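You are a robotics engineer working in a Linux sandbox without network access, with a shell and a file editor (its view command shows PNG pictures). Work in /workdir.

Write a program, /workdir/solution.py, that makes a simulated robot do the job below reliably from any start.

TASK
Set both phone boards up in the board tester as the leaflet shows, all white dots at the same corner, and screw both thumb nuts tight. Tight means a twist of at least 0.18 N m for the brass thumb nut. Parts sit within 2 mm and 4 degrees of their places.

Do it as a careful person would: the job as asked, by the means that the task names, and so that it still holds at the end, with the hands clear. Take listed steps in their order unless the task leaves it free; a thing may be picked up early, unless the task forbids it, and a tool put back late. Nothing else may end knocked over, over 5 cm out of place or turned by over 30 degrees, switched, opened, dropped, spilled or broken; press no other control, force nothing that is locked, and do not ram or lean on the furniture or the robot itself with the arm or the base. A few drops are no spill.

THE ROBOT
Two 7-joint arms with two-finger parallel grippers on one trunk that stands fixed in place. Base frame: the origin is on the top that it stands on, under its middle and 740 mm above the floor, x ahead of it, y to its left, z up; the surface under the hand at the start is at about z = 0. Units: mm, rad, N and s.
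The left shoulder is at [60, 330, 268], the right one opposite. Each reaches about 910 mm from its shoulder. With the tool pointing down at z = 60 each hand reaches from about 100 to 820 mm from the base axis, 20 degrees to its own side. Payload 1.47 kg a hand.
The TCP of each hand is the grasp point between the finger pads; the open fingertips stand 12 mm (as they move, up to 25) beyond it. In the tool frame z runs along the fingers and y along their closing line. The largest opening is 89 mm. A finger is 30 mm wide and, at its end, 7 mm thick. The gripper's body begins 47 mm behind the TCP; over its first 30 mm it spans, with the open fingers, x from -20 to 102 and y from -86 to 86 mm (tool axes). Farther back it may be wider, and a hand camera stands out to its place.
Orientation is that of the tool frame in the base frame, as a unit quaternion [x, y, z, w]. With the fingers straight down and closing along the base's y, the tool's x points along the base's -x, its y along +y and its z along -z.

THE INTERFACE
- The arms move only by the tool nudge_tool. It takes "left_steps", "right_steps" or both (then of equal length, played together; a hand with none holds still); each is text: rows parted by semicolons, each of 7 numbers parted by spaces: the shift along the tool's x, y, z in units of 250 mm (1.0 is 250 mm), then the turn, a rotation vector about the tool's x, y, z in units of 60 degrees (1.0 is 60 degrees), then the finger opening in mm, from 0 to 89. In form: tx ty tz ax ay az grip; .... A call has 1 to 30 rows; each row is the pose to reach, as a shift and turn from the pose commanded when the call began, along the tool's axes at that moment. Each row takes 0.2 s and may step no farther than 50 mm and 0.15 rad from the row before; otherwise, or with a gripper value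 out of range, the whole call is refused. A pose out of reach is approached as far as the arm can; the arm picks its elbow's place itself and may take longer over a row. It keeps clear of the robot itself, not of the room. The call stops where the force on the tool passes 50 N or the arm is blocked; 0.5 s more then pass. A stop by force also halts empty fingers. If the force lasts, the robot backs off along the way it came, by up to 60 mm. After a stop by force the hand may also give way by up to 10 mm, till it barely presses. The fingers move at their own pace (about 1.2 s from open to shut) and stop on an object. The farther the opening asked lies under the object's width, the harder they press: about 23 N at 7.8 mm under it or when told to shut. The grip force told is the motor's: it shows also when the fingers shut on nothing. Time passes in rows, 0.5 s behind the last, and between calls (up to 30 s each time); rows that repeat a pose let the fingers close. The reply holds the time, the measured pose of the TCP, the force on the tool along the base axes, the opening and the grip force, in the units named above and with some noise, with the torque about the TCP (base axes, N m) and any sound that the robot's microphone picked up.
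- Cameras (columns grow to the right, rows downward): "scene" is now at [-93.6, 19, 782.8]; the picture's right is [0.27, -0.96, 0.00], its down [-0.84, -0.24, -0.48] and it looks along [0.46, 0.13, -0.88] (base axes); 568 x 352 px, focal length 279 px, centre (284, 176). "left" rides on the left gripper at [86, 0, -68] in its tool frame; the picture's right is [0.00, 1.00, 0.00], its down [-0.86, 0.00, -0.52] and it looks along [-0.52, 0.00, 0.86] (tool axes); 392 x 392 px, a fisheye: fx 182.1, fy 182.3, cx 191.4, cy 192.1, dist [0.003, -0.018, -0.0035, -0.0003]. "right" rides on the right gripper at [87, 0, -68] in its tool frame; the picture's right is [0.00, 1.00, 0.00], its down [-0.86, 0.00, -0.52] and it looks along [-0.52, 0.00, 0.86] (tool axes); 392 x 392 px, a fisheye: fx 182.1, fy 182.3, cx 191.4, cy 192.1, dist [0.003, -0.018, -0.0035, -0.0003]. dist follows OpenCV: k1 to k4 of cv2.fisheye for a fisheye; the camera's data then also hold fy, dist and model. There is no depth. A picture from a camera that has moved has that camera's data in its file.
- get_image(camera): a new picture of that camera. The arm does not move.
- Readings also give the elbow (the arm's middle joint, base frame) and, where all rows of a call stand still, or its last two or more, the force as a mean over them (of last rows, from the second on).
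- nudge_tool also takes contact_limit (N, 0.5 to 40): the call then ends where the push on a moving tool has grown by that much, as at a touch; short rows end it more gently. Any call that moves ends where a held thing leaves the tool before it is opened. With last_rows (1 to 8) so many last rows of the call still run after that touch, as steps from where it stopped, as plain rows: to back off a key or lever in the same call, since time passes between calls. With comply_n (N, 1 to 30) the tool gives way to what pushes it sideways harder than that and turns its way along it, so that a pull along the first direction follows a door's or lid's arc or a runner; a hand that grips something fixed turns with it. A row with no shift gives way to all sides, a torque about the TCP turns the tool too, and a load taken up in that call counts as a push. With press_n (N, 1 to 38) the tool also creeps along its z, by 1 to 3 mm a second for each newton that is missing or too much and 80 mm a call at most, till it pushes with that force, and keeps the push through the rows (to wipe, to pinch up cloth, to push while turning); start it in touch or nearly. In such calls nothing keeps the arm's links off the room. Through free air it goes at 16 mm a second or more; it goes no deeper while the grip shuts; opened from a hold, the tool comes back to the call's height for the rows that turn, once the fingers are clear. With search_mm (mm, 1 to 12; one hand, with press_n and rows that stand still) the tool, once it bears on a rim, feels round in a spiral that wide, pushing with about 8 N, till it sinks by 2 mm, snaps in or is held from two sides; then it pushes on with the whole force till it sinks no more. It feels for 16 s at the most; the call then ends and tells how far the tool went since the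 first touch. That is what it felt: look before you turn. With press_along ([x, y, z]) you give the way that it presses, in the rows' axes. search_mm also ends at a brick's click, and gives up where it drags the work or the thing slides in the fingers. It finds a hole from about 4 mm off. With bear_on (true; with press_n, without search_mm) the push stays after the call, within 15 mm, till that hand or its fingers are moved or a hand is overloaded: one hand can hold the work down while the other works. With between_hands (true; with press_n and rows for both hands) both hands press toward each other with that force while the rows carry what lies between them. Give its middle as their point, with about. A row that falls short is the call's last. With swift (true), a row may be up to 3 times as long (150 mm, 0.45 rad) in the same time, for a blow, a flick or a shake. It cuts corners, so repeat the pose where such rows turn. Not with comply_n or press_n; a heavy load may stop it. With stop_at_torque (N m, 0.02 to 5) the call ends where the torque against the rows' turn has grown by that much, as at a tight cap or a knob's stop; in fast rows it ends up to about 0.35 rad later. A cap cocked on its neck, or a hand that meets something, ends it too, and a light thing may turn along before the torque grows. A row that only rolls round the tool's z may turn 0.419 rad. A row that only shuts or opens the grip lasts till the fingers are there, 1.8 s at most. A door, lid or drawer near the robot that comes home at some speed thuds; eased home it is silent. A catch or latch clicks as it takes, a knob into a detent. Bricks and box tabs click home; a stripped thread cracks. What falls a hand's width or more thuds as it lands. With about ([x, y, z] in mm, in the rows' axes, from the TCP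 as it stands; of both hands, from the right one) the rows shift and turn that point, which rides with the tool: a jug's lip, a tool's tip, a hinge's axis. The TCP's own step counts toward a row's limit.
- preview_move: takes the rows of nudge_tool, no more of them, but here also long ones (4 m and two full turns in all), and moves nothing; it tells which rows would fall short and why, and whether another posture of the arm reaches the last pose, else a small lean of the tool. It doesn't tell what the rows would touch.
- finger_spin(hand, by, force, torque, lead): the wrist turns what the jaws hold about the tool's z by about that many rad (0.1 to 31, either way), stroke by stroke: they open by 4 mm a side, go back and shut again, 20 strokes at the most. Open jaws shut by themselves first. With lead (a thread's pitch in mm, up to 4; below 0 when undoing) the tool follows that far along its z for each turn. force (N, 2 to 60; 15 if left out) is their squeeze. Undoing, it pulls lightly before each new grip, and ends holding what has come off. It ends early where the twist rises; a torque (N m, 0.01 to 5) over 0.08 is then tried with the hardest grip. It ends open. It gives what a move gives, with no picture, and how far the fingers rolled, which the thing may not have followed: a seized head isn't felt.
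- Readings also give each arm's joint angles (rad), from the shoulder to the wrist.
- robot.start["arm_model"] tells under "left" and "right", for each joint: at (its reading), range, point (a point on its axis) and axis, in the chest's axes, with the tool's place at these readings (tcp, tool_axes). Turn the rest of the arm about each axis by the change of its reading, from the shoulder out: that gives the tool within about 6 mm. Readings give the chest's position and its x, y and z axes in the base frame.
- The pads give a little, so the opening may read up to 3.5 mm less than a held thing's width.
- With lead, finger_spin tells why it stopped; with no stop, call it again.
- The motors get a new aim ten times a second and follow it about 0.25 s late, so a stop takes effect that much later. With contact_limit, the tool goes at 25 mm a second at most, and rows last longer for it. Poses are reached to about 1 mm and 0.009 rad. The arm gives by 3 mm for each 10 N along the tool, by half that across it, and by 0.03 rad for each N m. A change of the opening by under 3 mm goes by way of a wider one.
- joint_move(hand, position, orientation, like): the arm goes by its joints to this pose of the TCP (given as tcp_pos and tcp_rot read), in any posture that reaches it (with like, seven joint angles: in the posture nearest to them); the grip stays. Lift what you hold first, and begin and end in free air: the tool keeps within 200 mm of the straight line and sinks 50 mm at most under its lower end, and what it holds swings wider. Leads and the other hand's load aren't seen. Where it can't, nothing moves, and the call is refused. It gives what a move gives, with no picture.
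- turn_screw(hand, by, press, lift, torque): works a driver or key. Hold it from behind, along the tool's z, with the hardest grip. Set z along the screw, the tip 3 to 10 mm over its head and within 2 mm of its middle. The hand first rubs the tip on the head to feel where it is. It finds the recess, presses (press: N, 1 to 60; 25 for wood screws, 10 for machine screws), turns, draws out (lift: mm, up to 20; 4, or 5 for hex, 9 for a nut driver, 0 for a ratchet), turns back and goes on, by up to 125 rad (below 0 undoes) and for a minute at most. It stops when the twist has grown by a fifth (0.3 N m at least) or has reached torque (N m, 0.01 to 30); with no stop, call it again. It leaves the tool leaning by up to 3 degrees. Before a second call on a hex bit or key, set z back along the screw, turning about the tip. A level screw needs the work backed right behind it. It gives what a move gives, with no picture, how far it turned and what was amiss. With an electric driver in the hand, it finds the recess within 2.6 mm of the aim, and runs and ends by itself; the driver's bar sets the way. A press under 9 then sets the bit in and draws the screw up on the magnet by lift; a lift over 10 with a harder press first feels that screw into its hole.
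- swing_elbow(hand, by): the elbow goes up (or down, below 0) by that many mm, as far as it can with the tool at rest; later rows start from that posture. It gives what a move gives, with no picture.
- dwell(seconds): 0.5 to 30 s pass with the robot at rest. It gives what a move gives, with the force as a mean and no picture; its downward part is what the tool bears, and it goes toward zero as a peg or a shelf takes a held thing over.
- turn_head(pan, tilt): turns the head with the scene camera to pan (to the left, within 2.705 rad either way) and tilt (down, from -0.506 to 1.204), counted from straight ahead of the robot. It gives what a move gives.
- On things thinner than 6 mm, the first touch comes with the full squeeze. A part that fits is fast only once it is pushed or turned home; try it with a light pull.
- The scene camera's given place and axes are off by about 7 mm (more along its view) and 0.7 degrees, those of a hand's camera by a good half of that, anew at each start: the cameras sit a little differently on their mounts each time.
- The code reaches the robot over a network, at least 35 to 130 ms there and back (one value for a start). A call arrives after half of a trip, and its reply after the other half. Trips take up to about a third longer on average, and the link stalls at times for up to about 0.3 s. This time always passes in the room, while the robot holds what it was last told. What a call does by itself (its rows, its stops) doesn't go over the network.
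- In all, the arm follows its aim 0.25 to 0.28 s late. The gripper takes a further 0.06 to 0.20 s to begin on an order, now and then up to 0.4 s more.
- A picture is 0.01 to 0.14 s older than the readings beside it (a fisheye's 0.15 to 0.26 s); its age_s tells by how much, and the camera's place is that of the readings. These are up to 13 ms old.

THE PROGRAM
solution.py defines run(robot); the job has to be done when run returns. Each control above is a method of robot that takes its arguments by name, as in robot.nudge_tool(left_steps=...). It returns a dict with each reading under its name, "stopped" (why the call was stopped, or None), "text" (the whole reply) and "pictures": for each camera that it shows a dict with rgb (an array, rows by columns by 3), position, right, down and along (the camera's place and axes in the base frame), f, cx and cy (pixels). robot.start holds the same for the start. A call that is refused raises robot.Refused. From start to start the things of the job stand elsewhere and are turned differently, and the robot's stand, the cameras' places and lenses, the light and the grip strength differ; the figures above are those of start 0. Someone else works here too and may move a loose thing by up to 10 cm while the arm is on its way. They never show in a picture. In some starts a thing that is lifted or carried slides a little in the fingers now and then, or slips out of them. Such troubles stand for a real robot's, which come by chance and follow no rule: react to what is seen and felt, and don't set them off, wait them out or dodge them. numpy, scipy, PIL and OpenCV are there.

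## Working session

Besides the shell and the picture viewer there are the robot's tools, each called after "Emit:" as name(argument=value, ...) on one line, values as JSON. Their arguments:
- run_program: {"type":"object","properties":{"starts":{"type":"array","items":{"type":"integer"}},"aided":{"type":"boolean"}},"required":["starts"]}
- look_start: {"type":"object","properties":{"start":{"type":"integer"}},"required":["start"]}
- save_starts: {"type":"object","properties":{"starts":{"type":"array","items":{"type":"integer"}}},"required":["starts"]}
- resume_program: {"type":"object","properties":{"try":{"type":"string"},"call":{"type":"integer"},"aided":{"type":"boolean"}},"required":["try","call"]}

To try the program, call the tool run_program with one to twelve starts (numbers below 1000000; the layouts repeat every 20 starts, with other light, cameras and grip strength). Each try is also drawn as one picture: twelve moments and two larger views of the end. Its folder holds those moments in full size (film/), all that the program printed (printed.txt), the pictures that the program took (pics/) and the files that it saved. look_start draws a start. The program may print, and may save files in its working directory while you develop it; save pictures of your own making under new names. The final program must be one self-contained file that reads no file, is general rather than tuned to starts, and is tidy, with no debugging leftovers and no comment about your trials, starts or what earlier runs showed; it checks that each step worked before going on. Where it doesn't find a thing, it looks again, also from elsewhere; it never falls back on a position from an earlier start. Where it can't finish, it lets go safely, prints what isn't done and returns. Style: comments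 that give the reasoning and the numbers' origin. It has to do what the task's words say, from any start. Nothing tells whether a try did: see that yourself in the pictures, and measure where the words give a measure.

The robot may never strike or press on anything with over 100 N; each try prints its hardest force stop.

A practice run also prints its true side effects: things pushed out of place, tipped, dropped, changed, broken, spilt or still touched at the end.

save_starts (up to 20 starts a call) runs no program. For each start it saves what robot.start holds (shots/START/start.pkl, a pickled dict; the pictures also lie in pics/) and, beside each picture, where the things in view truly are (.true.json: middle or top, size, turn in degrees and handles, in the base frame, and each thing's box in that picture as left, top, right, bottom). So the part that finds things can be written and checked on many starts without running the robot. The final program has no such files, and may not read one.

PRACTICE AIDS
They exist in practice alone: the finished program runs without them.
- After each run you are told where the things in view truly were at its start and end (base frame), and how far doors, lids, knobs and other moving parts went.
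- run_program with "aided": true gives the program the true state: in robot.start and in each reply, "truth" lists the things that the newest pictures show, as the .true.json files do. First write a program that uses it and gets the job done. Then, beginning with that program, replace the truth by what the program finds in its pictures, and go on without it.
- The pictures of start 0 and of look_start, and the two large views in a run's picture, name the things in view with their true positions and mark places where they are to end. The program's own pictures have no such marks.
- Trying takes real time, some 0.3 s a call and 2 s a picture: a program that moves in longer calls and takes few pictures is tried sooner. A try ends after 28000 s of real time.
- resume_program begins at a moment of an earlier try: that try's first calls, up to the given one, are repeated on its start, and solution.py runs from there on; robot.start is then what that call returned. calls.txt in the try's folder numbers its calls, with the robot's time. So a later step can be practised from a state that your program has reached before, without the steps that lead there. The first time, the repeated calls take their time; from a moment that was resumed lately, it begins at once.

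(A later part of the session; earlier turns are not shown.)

View /workdir/tmp/m0.png

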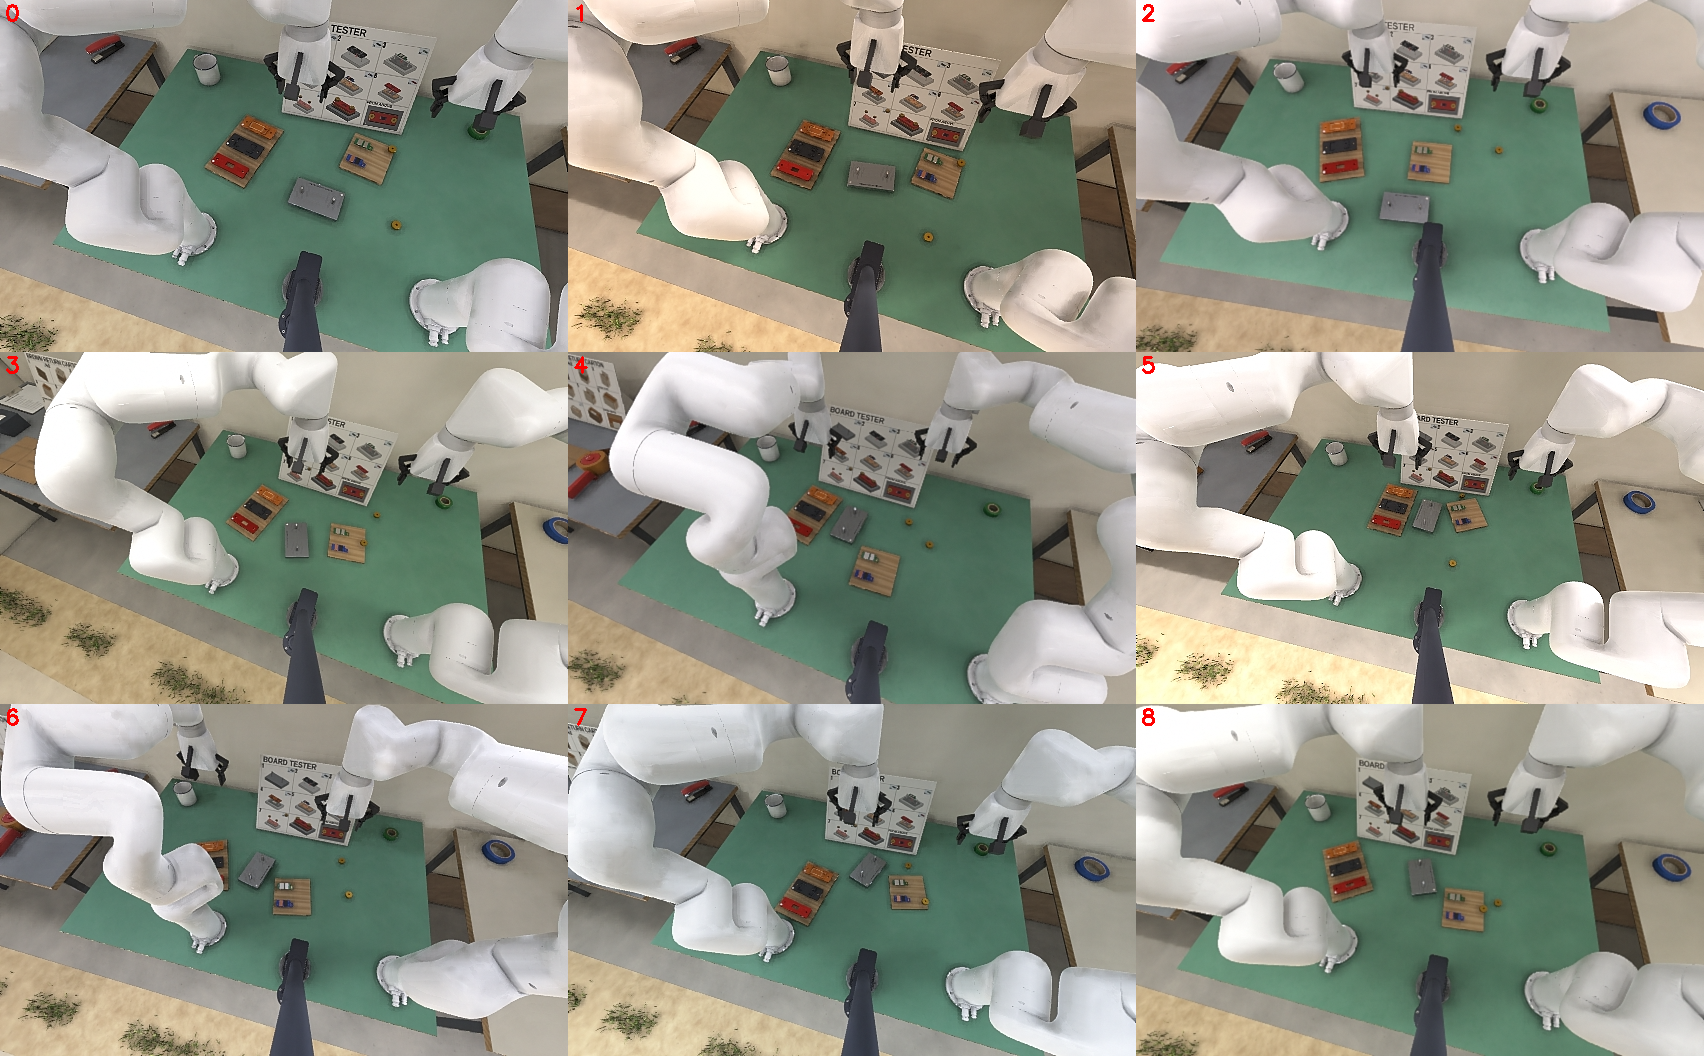

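View /workdir/tmp/m1.png

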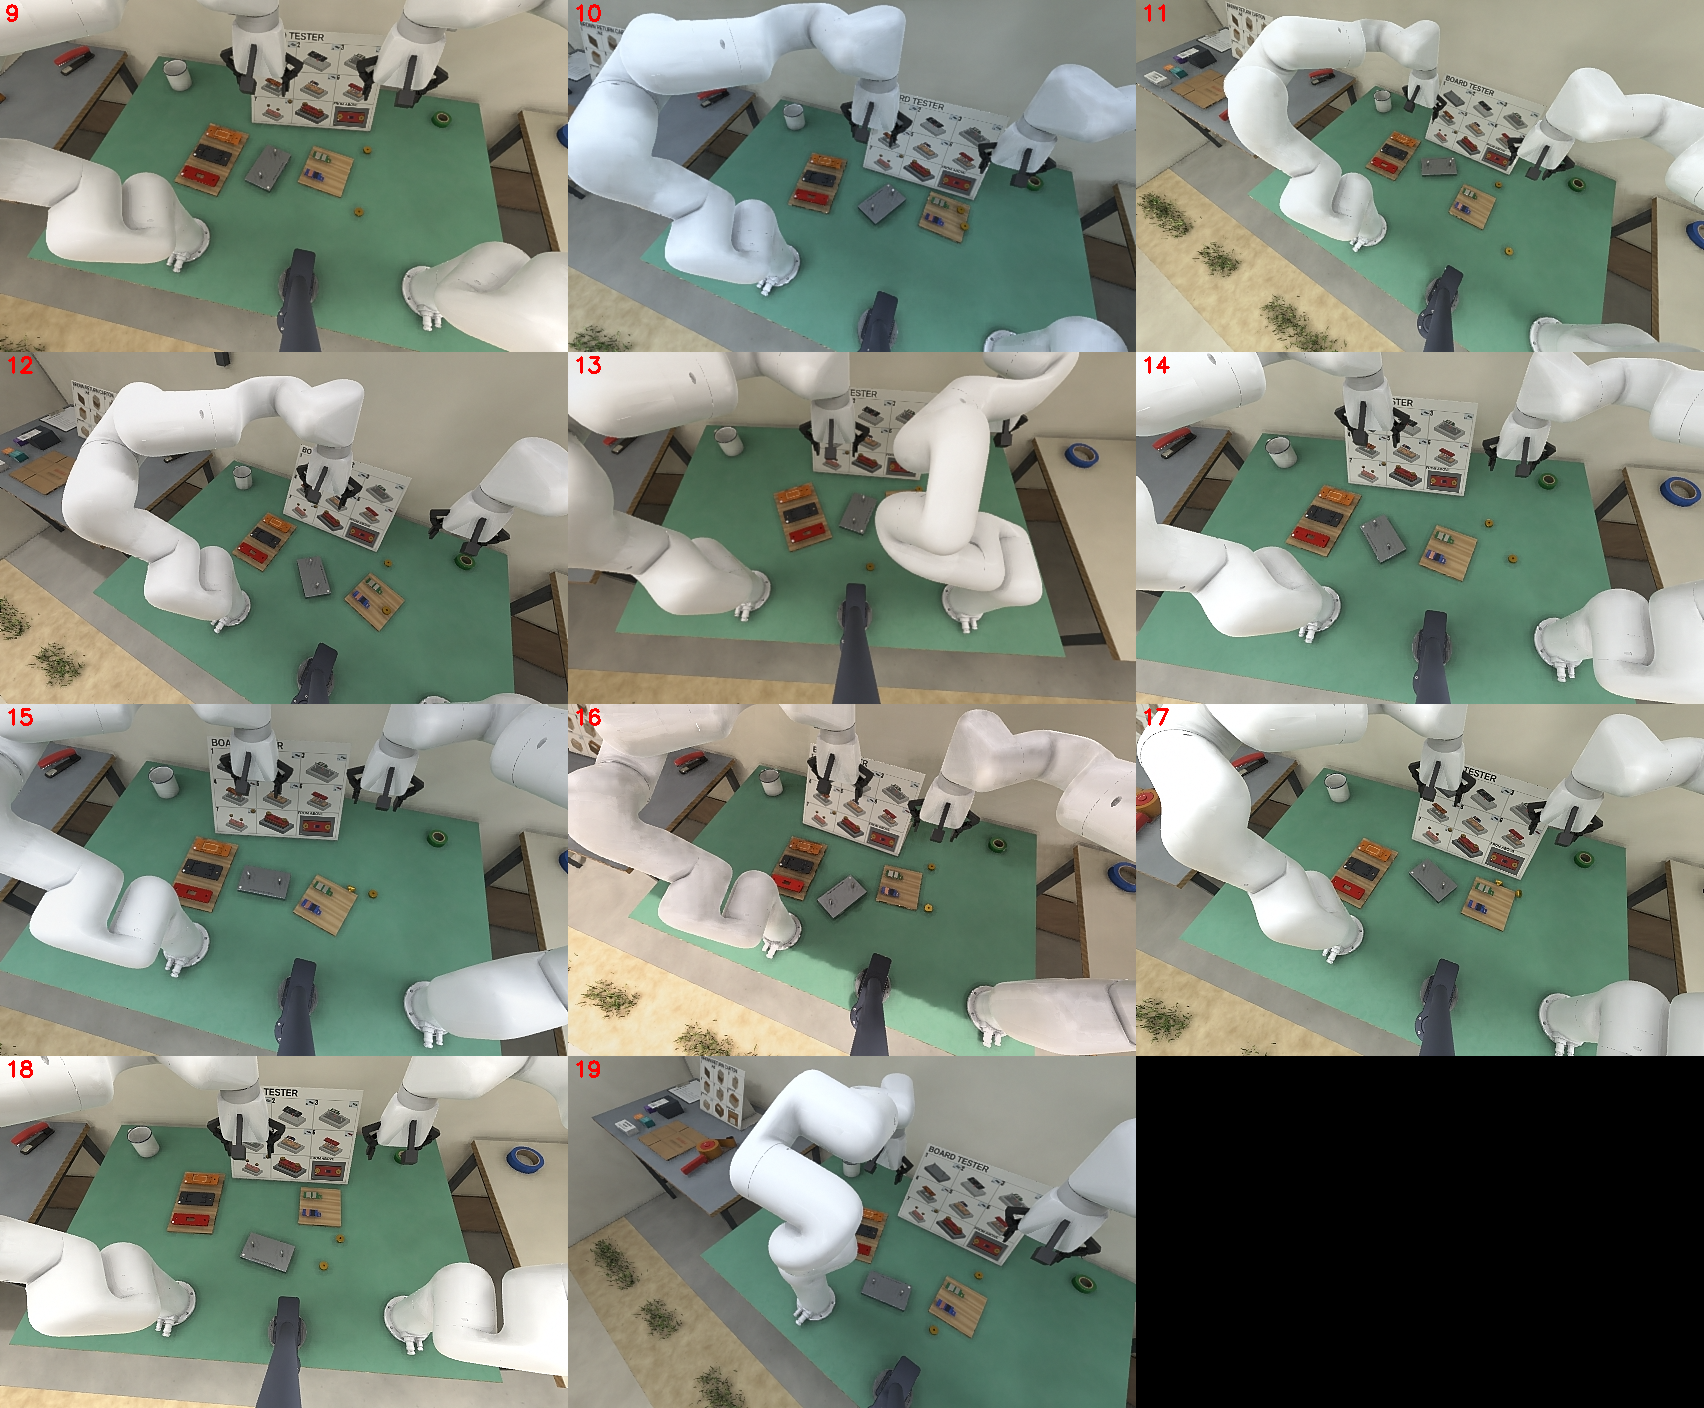

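```bash
cd /workdir; cat > lib0.py <<'E'
import numpy as np, cv2, pickle
from scipy.spatial.transform import Rotation as Rot

def down(yaw):
    """tool pointing down, tool x along base direction yaw (rad)"""
    c,s=np.cos(yaw),np.sin(yaw)
    return np.array([[c,s,0],[s,-c,0],[0,0,-1.]]).T

class Bot:
    def __init__(s,robot):
        s.r=robot; s.last=robot.start; s.grip={'left':89,'right':89}; s.n=0; s.log=[]
    def pose(s,h):
        return np.array(s.last[h+'_tcp_pos'],float), Rot.from_quat(s.last[h+'_tcp_rot']).as_matrix()
    def move(s,h,p,R=None,grip=None,step=45,astep=0.14,hold=0,**kw):
        if grip is not None: s.grip[h]=grip
        while True:
            p0,R0=s.pose(h)
            if R is None: R=R0
            d=R0.T@(np.array(p,float)-p0); w=Rot.from_matrix(R0.T@R).as_rotvec()
            n=int(max(1,np.ceil(np.linalg.norm(d)/step),np.ceil(np.linalg.norm(w)/astep)))
            rows=[]
            for i in list(range(1,min(n,30-hold)+1))+[min(n,30-hold)]*hold:
                f=i/n
                rows.append(' '.join('%.5f'%v for v in list(d*f/250)+list(w*f/np.radians(60)))+' %.1f'%s.grip[h])
            s.last=s.r.nudge_tool(**{h+'_steps':';'.join(rows)},**kw)
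            if n<=30-hold or s.last['stopped']: return s.last
    def snap(s,h,name):
        r=s.r.get_image(camera=h)
        p=r['pictures'][h]
        pickle.dump(dict(pic=p,reply={k:v for k,v in r.items() if k!='pictures'},last={k:v for k,v in s.last.items() if k!='pictures'}),open('v_%s.pkl'%name,'wb'))
        return p
E
cat > body.py <<'E'
def run(robot):
    b=Bot(robot)
    T={}
    for t in robot.start['truth']: print(t)
    L=np.array([659,14,0.]); 
    R=Rot.from_euler('y',-32,degrees=True).as_matrix()@down(np.pi)
    b.move('right',[380,-350,300])
    cam=np.array([86,0,-68.])
    look=R@np.array([-0.52,0,0.86])
    r=b.move('left',np.array([630,14,133])-look*300-R@cam,R); print(r['text'], r['pictures'].keys())
    b.snap('left','leaf_all')
    for i,z in enumerate([205,125,55]):
        for j,y in enumerate([140,0,-140]):
            x=563+z*0.51
            r=b.move('left',np.array([x,14+y,z+(15 if i==2 else 0)])-look*165-R@cam,R); print(r['stopped'],r['left_tcp_pos'])
            b.snap('left','leaf_%d%d'%(i,j))
    b.move('left',[400,100,200],down(np.pi))
    for name,p in dict(base=[256,22,60],press=[287,308,25],loc=[370,289,25],pin=[453,270,25],sig=[489,-83,20],logic=[418,-69,20],nut=[241,-213,15]).items():
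        h='left'
        if name=='nut':
            b.move('left',[350,200,250],down(np.pi)); h='right'
        b.move(h,np.array(p)+[30,0,100],down(np.pi))
        r=b.move(h,np.array(p)+[30,0,40],down(np.pi)); print(name,r['stopped'],r[h+'_tcp_pos'])
        b.snap(h,name)
        r=b.move(h,np.array(p)+[0,0,30],down(np.pi))
        b.snap(h,name+'2')
        b.move(h,np.array(p)+[30,0,100],down(np.pi))
E
cat lib0.py body.py > solution.py
```

```text
(no output)
```

Emit:
run_program(starts=[0], aided=true)

```text
start 0: the program ran to its end; ended at 65 s after 65 calls; force stops 0; side effects: none; picture: runs/002_start0/film.png
truly, at the start (base frame, mm): tester base middle [256.0, 22.0, 29.0], turned 85.0 degrees; locating plate middle [370.0, 289.0, 22.0], turned -103.0 degrees; signal board middle [489.0, -83.0, 19.0], turned -101.0 degrees; pin plate middle [453.0, 270.0, 22.0], turned -103.0 degrees; logic board middle [418.0, -69.0, 19.0], turned -101.0 degrees; pressure plate middle [287.0, 308.0, 21.0], turned -103.0 degrees; brass thumb nut middle [241.0, -213.0, 8.0], turned -54.0 degrees; brass thumb nut middle [493.0, -173.0, 17.0], turned -91.0 degrees; board rest middle [448.0, -103.0, 9.0], turned -101.0 degrees; plate rest middle [370.0, 289.0, 9.0], turned -103.0 degrees; board tester leaflet middle [659.0, 14.0, 133.0], turned -88.0 degrees
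truly, at the end (base frame, mm): tester base middle [256.0, 22.0, 29.0], turned 85.0 degrees; locating plate middle [370.0, 289.0, 22.0], turned -103.0 degrees; signal board middle [489.0, -83.0, 19.0], turned -101.0 degrees; pin plate middle [453.0, 270.0, 22.0], turned -103.0 degrees; logic board middle [418.0, -69.0, 19.0], turned -101.0 degrees; pressure plate middle [287.0, 308.0, 21.0], turned -103.0 degrees; brass thumb nut middle [241.0, -213.0, 8.0], turned -54.0 degrees; brass thumb nut middle [493.0, -173.0, 17.0], turned -91.0 degrees; board rest middle [448.0, -103.0, 9.0], turned -101.0 degrees; plate rest middle [370.0, 289.0, 9.0], turned -103.0 degrees; board tester leaflet middle [659.0, 14.0, 133.0], turned -88.0 degrees
': [489.0, -83.0, 19.0], 'size': [62.0, 26.0, 3.0], 'yaw': -101.0, 'tilt': 0, 'foot_top_z': [17.0, 20.0]}
{'name': 'pin plate', 'centre': [453.0, 270.0, 22.0], 'size': [120.0, 44.0, 9.0], 'yaw': -103.0, 'tilt': 0, 'foot_top_z': [17.0, 26.0]}
{'name': 'logic board', 'centre': [418.0, -69.0, 19.0], 'size': [62.0, 26.0, 3.0], 'yaw': -101.0, 'tilt': 0, 'foot_top_z': [17.0, 20.0]}
{'name': 'pressure plate', 'centre': [287.0, 308.0, 21.0], 'size': [120.0, 40.0, 8.0], 'yaw': -103.0, 'tilt': 0, 'foot_top_z': [17.0, 25.0]}
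{'name': 'brass thumb nut', 'centre': [241.0, -213.0, 8.0], 'size': [26.0, 26.0, 15.0], 'yaw': -54.0, 'tilt': 0, 'foot_top_z': [0.0, 15.0]}
{'name': 'brass thumb nut', 'centre': [493.0, -173.0, 17.0], 'size': [26.0, 26.0, 15.0], 'yaw': -91.0, 'tilt': 0, 'foot_top_z': [9.0, 24.0]}
{'name': 'board rest', 'centre': [448.0, -103.0, 9.0], 'size': [140.0, 150.0, 17.0], 'yaw': -101.0, 'tilt': 0, 'foot_top_z': [0.0, 17.0]}
{'name': 'plate rest', 'centre': [370.0, 289.0, 9.0], 'size': [150.0, 250.0, 17.0], 'yaw': -103.0, 'tilt': 0, 'foot_top_z': [0.0, 17.0]}
{'name': 'board tester leaflet', 'centre': [659.0, 14.0, 133.0], 'size': [420.0, 193.0, 265.0], 'yaw': -88.0, 'tilt': 0, 'foot_top_z': [0.0, 265.0]}
t: 2.5
left_tcp_pos: [469.4, 14.0, 257.5]
left_tcp_rot: [0.0, 0.962, 0.0, 0.274]
left_wrist_force: [-0.7, 0.5, 1.2]
left_wrist_torque: [0.01, 0.02, -0.02]
left_finger_gap: 88.9
left_finger_force: 0.0
left_joint angles: [0.991, -0.106, -0.216, 2.222, -0.639, 0.71, -1.943]
left_elbow: [82.3, 321.3, 562.2]
right_tcp_pos: [380.5, -349.7, 300.7]
right_tcp_rot: [0.001, 1.0, -0.001, 0.0]
right_wrist_force: [-0.2, 0.3, 0.1]
right_wrist_torque: [0.0, 0.04, 0.0]
right_finger_gap: 88.3
right_finger_force: 0.1
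right_joint angles: [1.131, -0.915, -0.791, 2.285, -0.6, 1.592, -2.576]
right_elbow: [1.6, -533.8, 477.0]
left joints allow a turn about the tool's z of: [1.047, -4.887]
chest position: [0.1, 0.1, 267.9]
chest axes: [[1.0, 0.0, 0.0], [0.0, 1.0, 0.0], [0.0, 0.0, 1.0]]
head pan, tilt: [0.279, 1.07] dict_keys([])
None [629.4, 154.2, 266.7]
None [629.4, 15.2, 269.5]
None [627.6, -126.8, 267.9]
None [587.6, 153.1, 187.1]
None [589.5, 16.3, 188.0]
None [587.9, -127.6, 187.1]
None [550.3, 152.2, 132.1]
None [554.1, 15.4, 132.7]
None [550.1, -126.8, 133.7]
base None [286.7, 22.5, 100.0]
press None [316.8, 308.9, 65.0]
loc None [399.7, 289.5, 65.6]
pin None [481.8, 269.5, 63.6]
sig None [519.1, -83.6, 60.1]
logic None [447.4, -69.7, 61.2]
nut None [271.4, -213.1, 53.3]
```

```bash
cd /workdir; ls runs/002_start0 runs/002_start0/pics | head -70; cat > tmp/view.py <<'E'
import pickle, cv2, numpy as np, sys
def load(run,name): return pickle.load(open(f'{run}/v_{name}.pkl','rb'))
def undist(p,f=500,size=900,flip=True):
    K=np.array([[p['f'],0,p['cx']],[0,p['fy'],p['cy']],[0,0,1]]); 
    P=np.array([[f,0,size/2],[0,f,size/2],[0,0,1]])
    m1,m2=cv2.fisheye.initUndistortRectifyMap(K,np.array(p['dist']),np.eye(3),P,(size,size),cv2.CV_32FC1)
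    im=cv2.remap(p['rgb'][...,::-1].copy(),m1,m2,cv2.INTER_CUBIC)
    return im[::-1,::-1].copy() if flip else im
def mont(ims, cols):
    ims=list(ims); rows=[]
    while len(ims)%cols: ims.append(np.zeros_like(ims[0]))
    for i in range(0,len(ims),cols): rows.append(np.hstack(ims[i:i+cols]))
    return np.vstack(rows)
E
python3 -c "
import sys; sys.path.insert(0,'tmp')
from view import *
r='runs/002_start0'
cv2.imwrite('tmp/a.png',undist(load(r,'leaf_all')['pic'],600,1000))
cv2.imwrite('tmp/b.png',mont([undist(load(r,'leaf_%d%d'%(i,j))['pic'],600,600)[60:540] for i in range(3) for j in range(3)],3))
"
```

```text
runs/002_start0:
calls.txt
film
film.png
pics
printed.txt
solution.py
v_base.pkl
v_base2.pkl
v_leaf_00.pkl
v_leaf_01.pkl
v_leaf_02.pkl
v_leaf_10.pkl
v_leaf_11.pkl
v_leaf_12.pkl
v_leaf_20.pkl
v_leaf_21.pkl
v_leaf_22.pkl
v_leaf_all.pkl
v_loc.pkl
v_loc2.pkl
v_logic.pkl
v_logic2.pkl
v_nut.pkl
v_nut2.pkl
v_pin.pkl
v_pin2.pkl
v_press.pkl
v_press2.pkl
v_sig.pkl
v_sig2.pkl

runs/002_start0/pics:
000_left.json
000_left.png
000_right.json
000_right.png
000_scene.json
000_scene.png
003_left.json
003_left.png
005_left.json
005_left.png
008_left.json
008_left.png
010_left.json
010_left.png
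012_left.json
012_left.png
015_left.json
015_left.png
017_left.json
017_left.png
019_left.json
019_left.png
022_left.json
022_left.png
024_left.json
024_left.png
029_left.json
029_left.png
031_left.json
031_left.png
036_left.json
036_left.png
038_left.json
038_left.png
043_left.json
043_left.png
045_left.json
```

View /workdir/tmp/a.png

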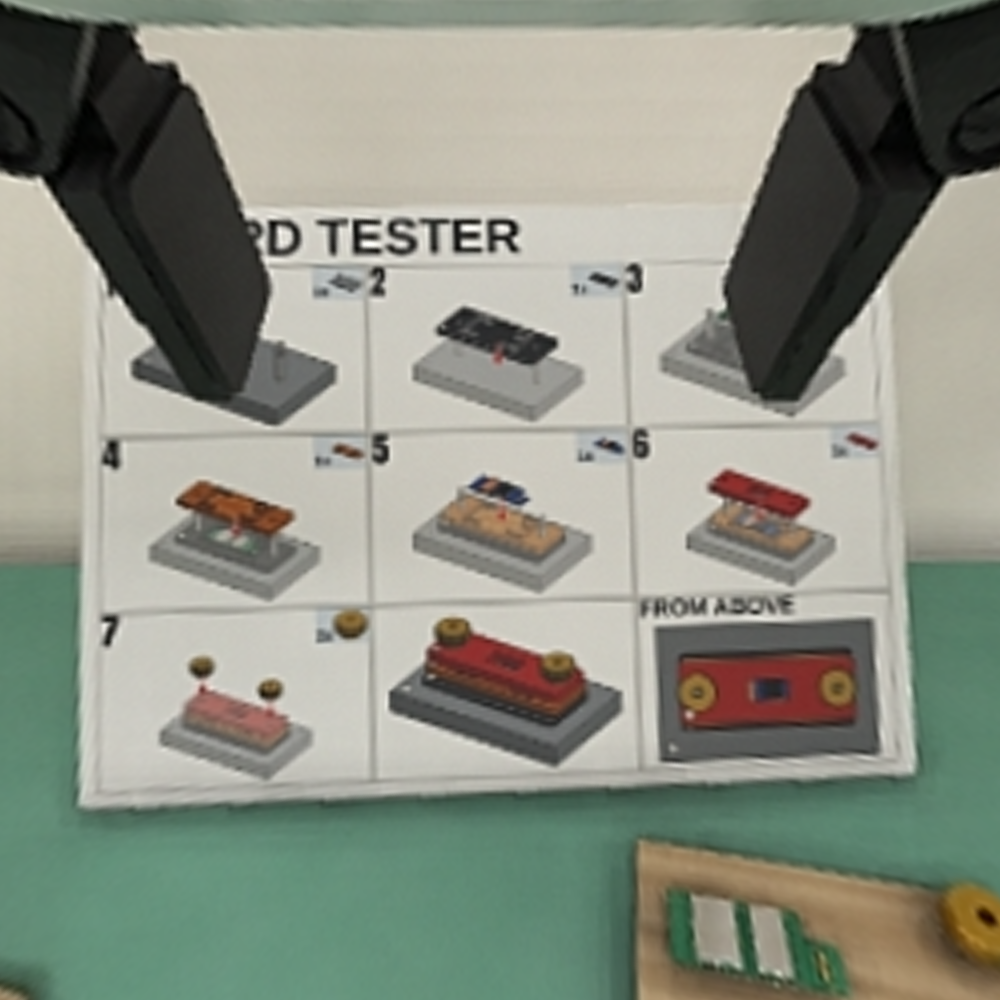

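View /workdir/tmp/b.png

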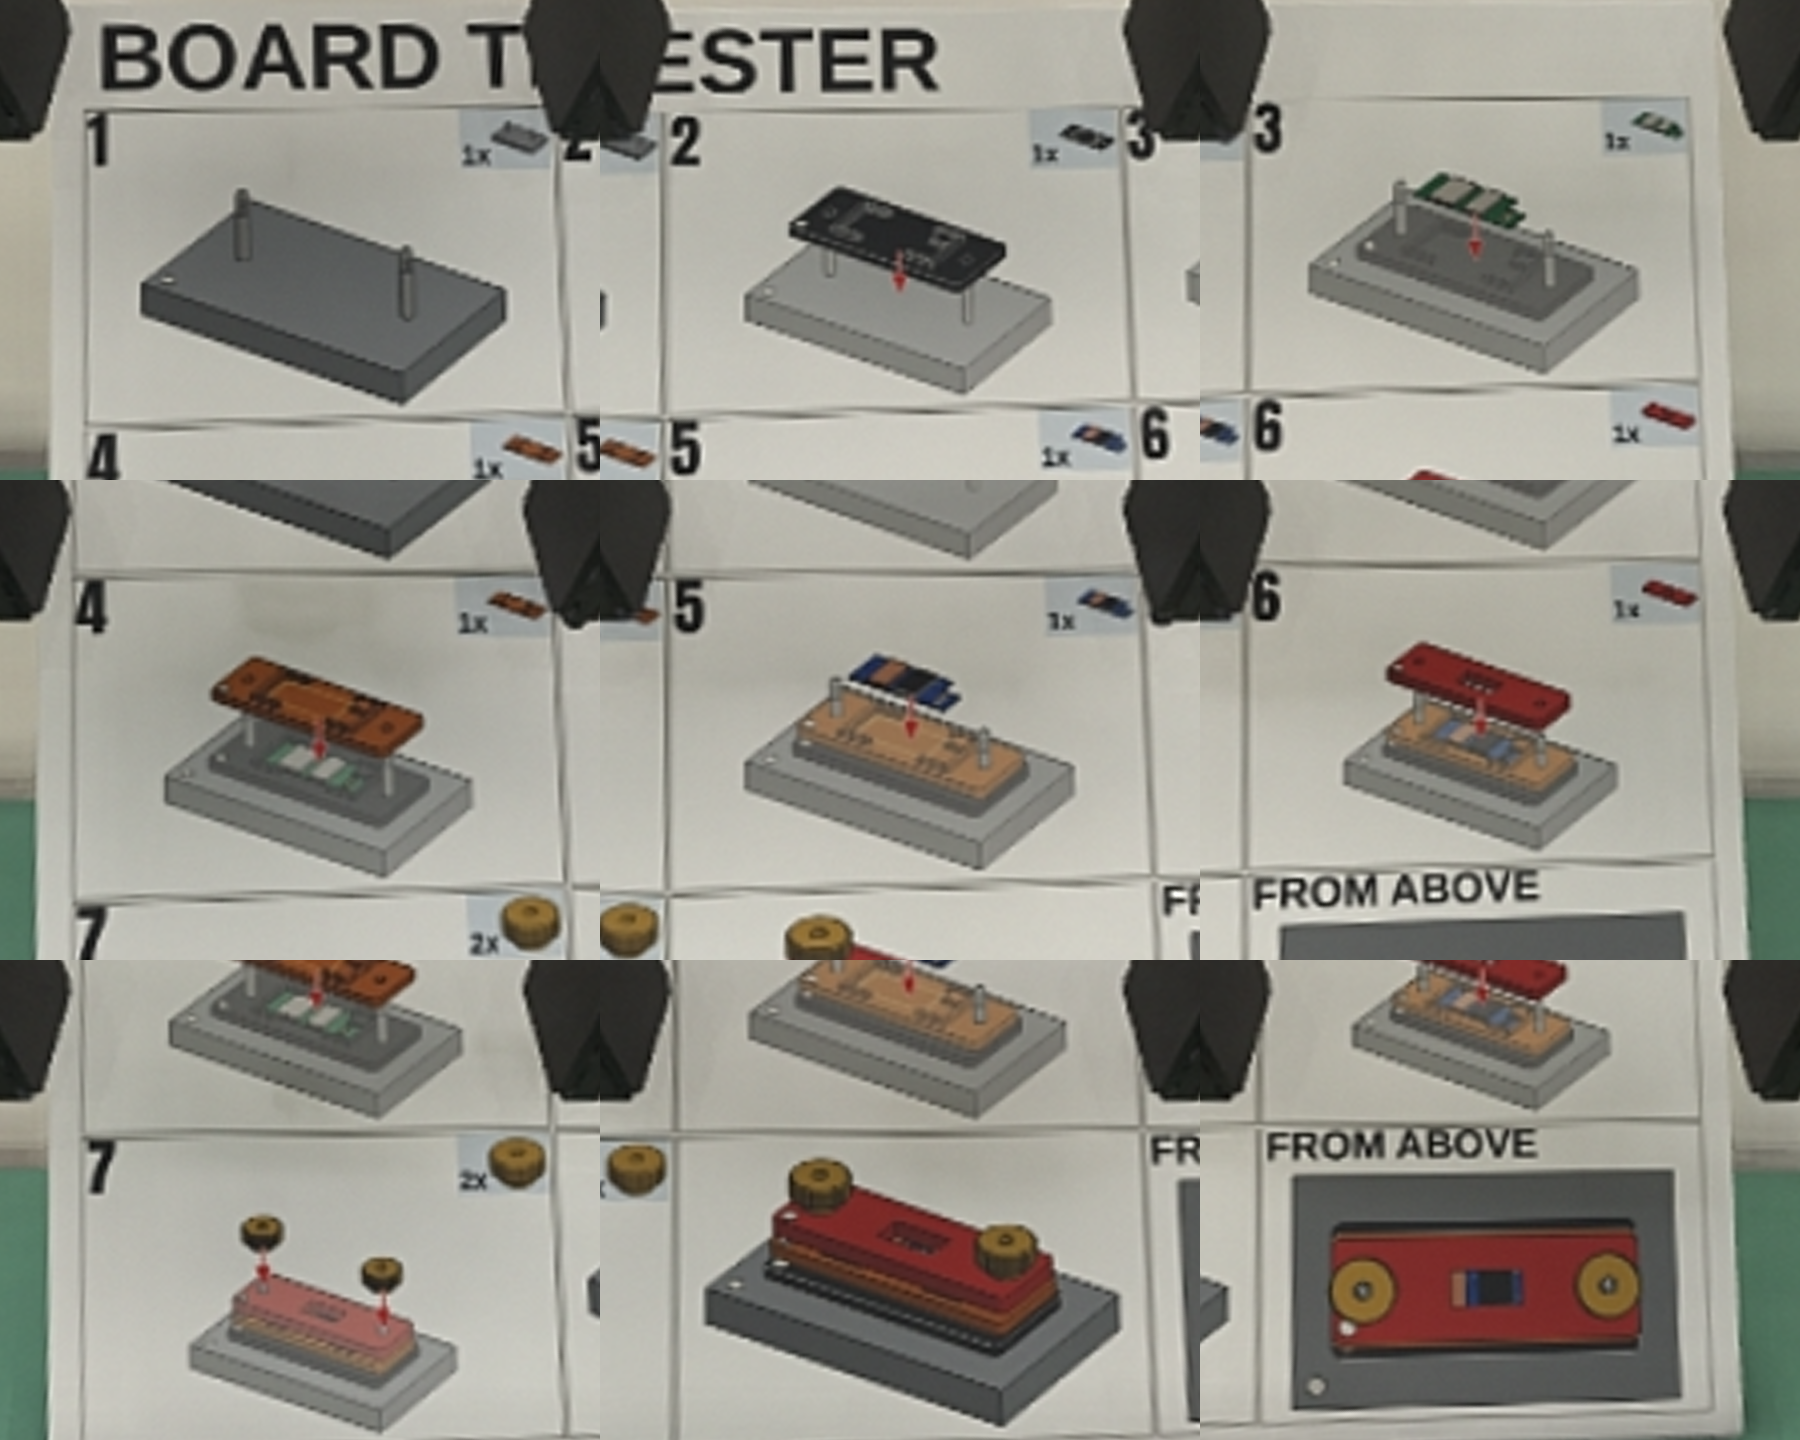

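```bash
cd /workdir; cat >> tmp/view.py <<'E'
def project(p,P):
    P=np.asarray(P,float)-np.array(p['position'])
    x=P@np.array(p['right']); y=P@np.array(p['down']); z=P@np.array(p['along'])
    if 'dist' not in p: return np.stack([p['cx']+p['f']*x/z,p['cy']+p['f']*y/z],-1)
    r=np.hypot(x,y)+1e-9; t=np.arctan2(r,z); k=p['dist']
    td=t*(1+k[0]*t**2+k[1]*t**4+k[2]*t**6+k[3]*t**8)
    return np.stack([p['cx']+p['f']*td*x/r,p['cy']+p['fy']*td*y/r],-1)
def ortho(p,c,yaw,w,h,s):
    u=(np.arange(int(w*s))+.5)/s-w/2; v=h/2-(np.arange(int(h*s))+.5)/s
    U,V=np.meshgrid(u,v); cs,sn=np.cos(yaw),np.sin(yaw)
    P=np.stack([c[0]+cs*U-sn*V,c[1]+sn*U+cs*V,np.full_like(U,c[2])],-1)
    m=project(p,P).astype(np.float32)
    return cv2.remap(p['rgb'][...,::-1].copy(),m[...,0],m[...,1],cv2.INTER_CUBIC)
E
python3 -c "
import sys; sys.path.insert(0,'tmp')
from view import *
r='runs/002_start0'
cv2.imwrite('tmp/a.png',mont([cv2.resize(load(r,n)['pic']['rgb'][...,::-1],None,fx=1.5,fy=1.5,interpolation=cv2.INTER_CUBIC) for n in ['base2','press2','loc2','pin2','sig2','nut2']],3))
D=dict(press=([287,308,25],-103),loc=([370,289,23],-103),pin=([453,270,23],-103),sig=([489,-83,19],-101),logic=([418,-69,19],-101),base=([256,22,20],85))
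cv2.imwrite('tmp/b.png',mont([ortho(load(r,n+'2')['pic'],c,np.radians(y),160,90,5.5) for n,(c,y) in D.items()],2))
"
```

```text
(no output)
```

View /workdir/tmp/a.png

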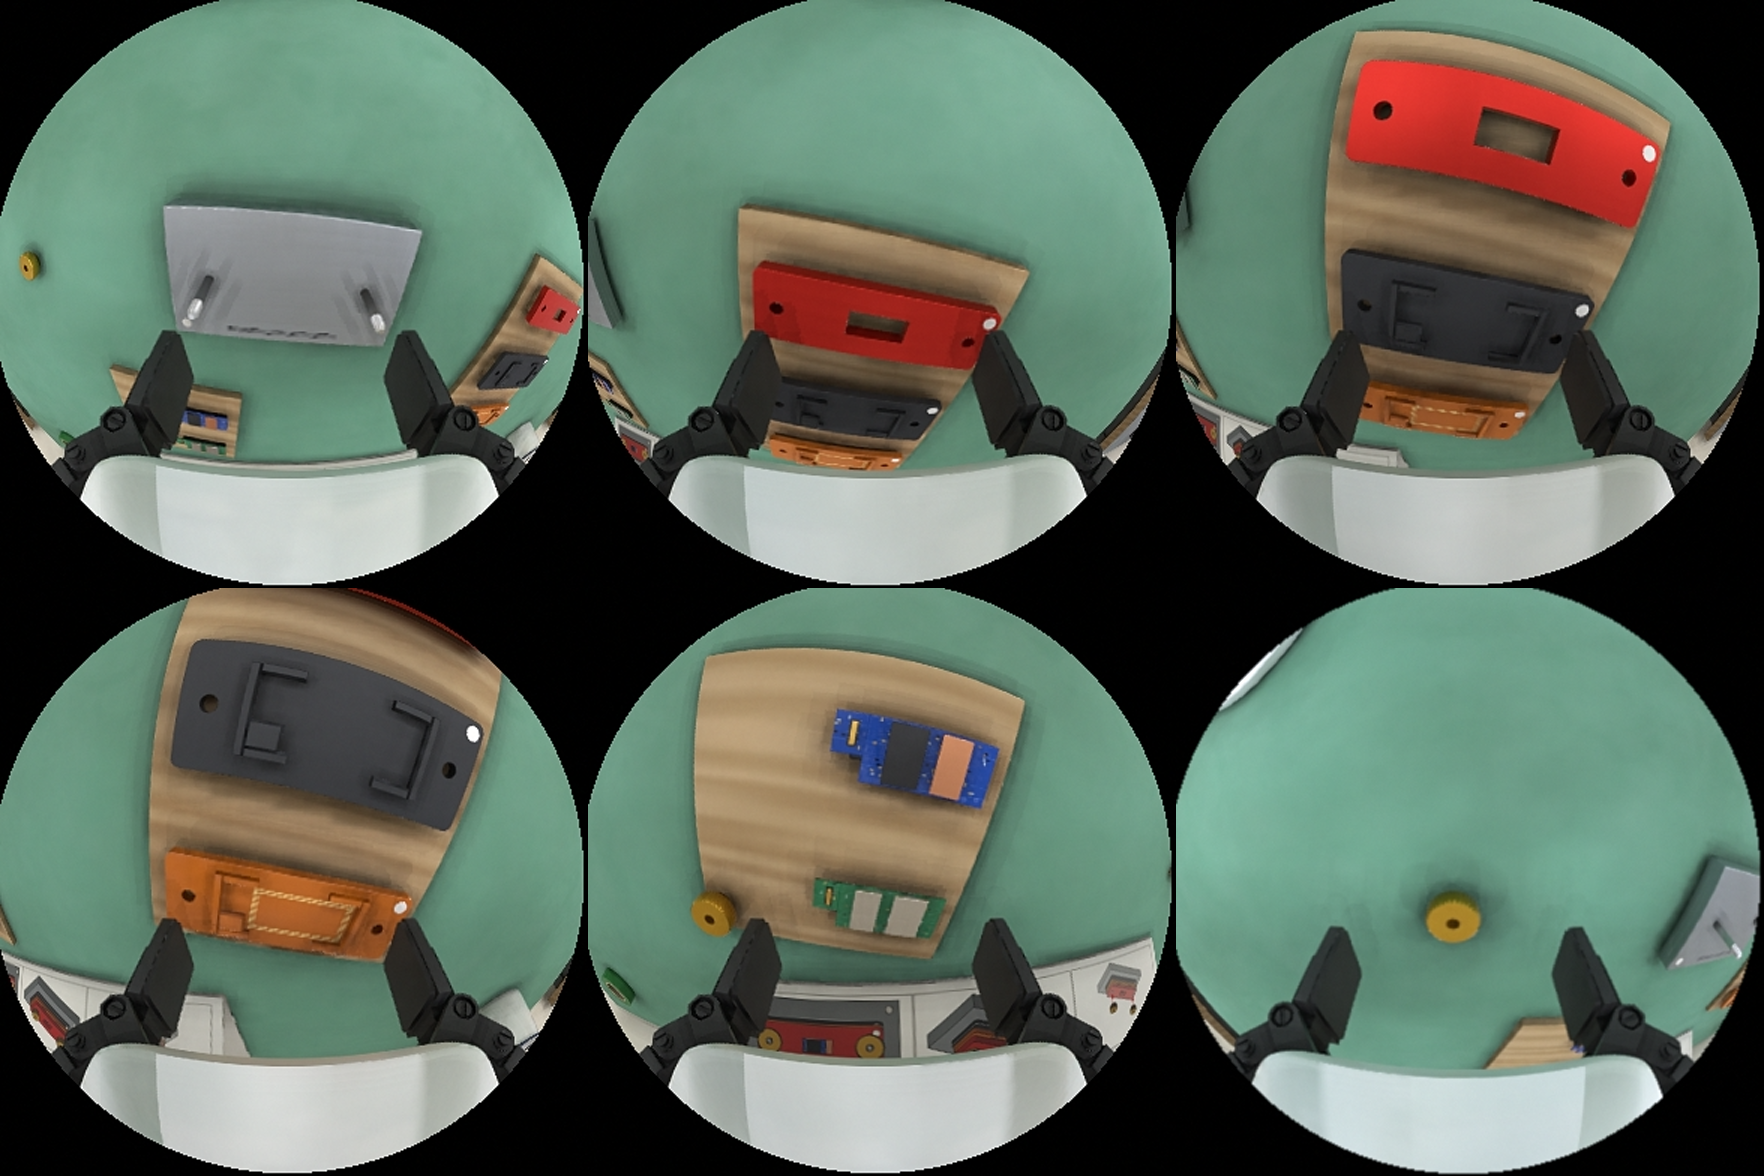

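View /workdir/tmp/b.png

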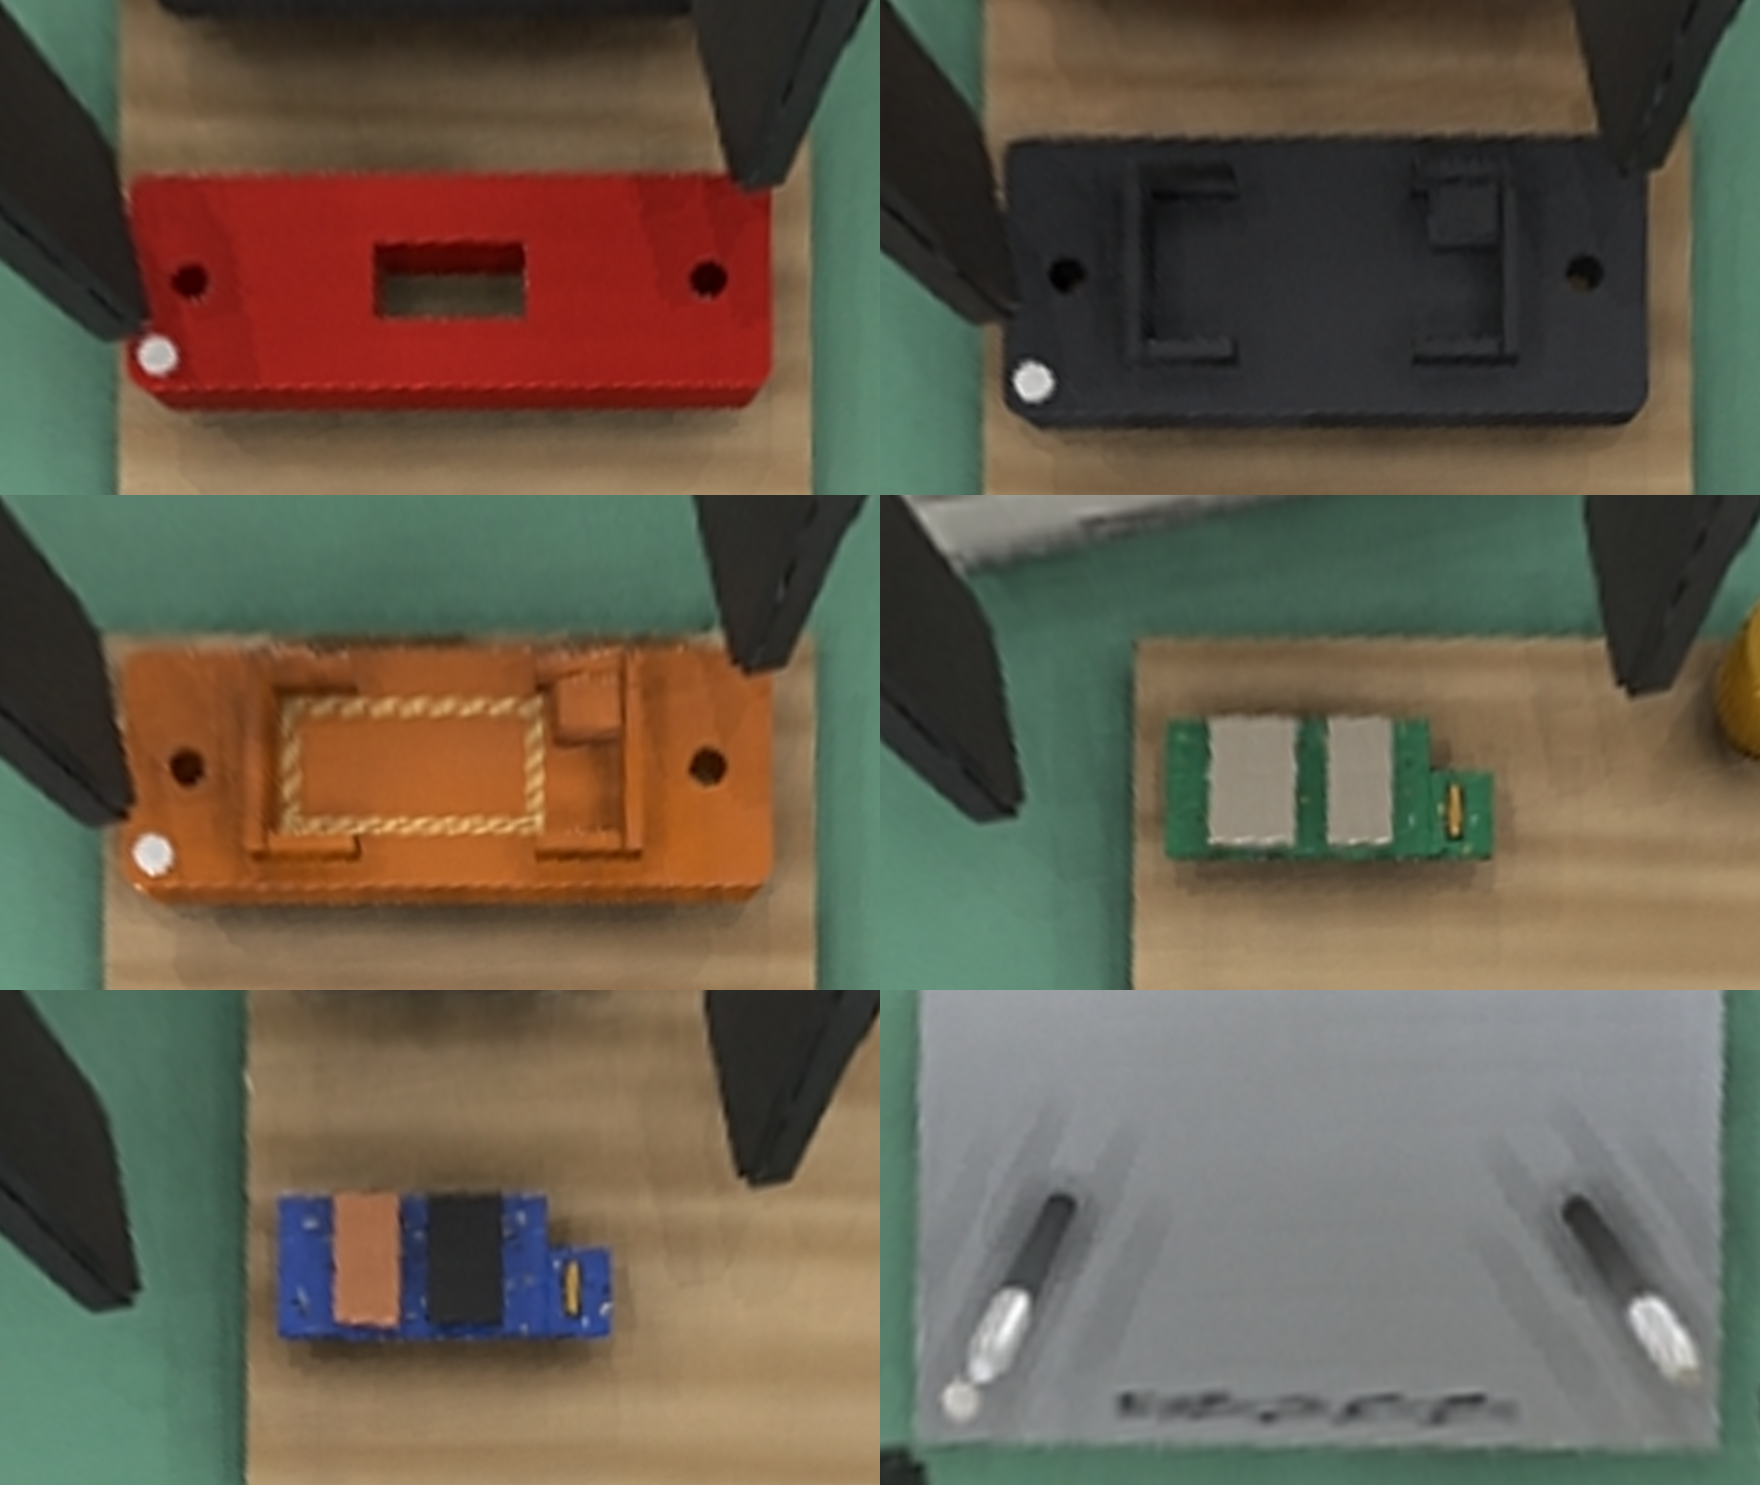

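```bash
cd /workdir; cat > body.py <<'E'
def show(r,h):
    R=Rot.from_quat(r[h+'_tcp_rot']).as_matrix()
    return r[h+'_tcp_pos'], r[h+'_tcp_rot'], r[h+'_wrist_force'], r[h+'_finger_gap'], r['stopped']
def run(robot):
    b=Bot(robot)
    b.move('right',[380,-350,300])
    r=robot.preview_move(left_steps='0.5 0.5 1.0 0 0 0 89; 0.8 0.75 1.1 0 0 1.5 89; 0.8 0.75 1.1 0 0 -1.5 89;0.8 -3.75 1.1 0 0 -1.5 89')
    print({k:v for k,v in r.items() if k!='pictures'})
    h='left'
    r=b.move(h,[250,150,120],down(np.pi)); print({k:v for k,v in r.items() if k not in('pictures','text')})
    r=b.move(h,[400,100,60],down(np.pi)); print(show(r,h))
    for i in range(3): r=robot.dwell(seconds=0.5); print('dwell',show(r,h))
    for d in [0.2]*6+[-0.2]*6:
        r=robot.nudge_tool(left_steps='%f 0 0 0 0 0 89'%(d/250)); print(d,show(r,h))
    b.last=r
    for i in range(4):
        r=b.move(h,[410,110,50],down(np.pi)); print('loop',show(r,h))
    for g in [89,70,60,50,40,26,15,0]:
        b.move(h,[400,100,35],down(np.pi),grip=g,hold=4)
        r=b.move(h,[400,100,5],step=1.5,contact_limit=4); print('touch',g,show(r,h))
        r=b.last=robot.dwell(seconds=0.5); print('   ',show(r,h))
    print(r['text'])
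    b.move(h,[400,100,120],down(np.pi),grip=89)
    def view(name,c,yaw,pitch,dist):
        # optical axis through c; pitch: lean of the optical axis from vertical
        R=down(yaw)@Rot.from_euler('y',31.1-pitch,degrees=True).as_matrix()
        look=R@np.array([-0.516,0,0.857])
        p=np.array(c)-look*dist-R@np.array([86,0,-68.])
        r=b.move(h,p,R,hold=1); print(name,np.round(p),show(r,h),r['left_joint angles'])
        b.snap(h,name)
    for name,c,y0,dist in [('base',[256,22,40],85,140),('press',[287,308,25],77,125),('loc',[370,289,25],77,125),('pin',[453,270,25],77,125),('logic',[418,-69,20],79,125),('sig',[489,-83,20],79,125)]:
        b.move(h,np.array(c)+[0,0,100],down(np.radians(y0)))
        for k,(dy,pitch) in enumerate([(0,20),(-90,10),(-180,20),(-90,-10),(0,-10)]):
            if name in('pin','sig') and dy==-90: dy=45
            if name in('pin','sig') and dy==-180: 
                b.move(h,np.array(c)+[-80,0,100],down(np.radians(y0-90)))
            view('%s_%d'%(name,k),c,np.radians(y0+dy),pitch,dist+(15 if pitch>15 else 0))
        b.move(h,np.array(c)+[-30,0,100],down(np.radians(y0)))
E
cat lib0.py body.py > solution.py
```

```text
(no output)
```

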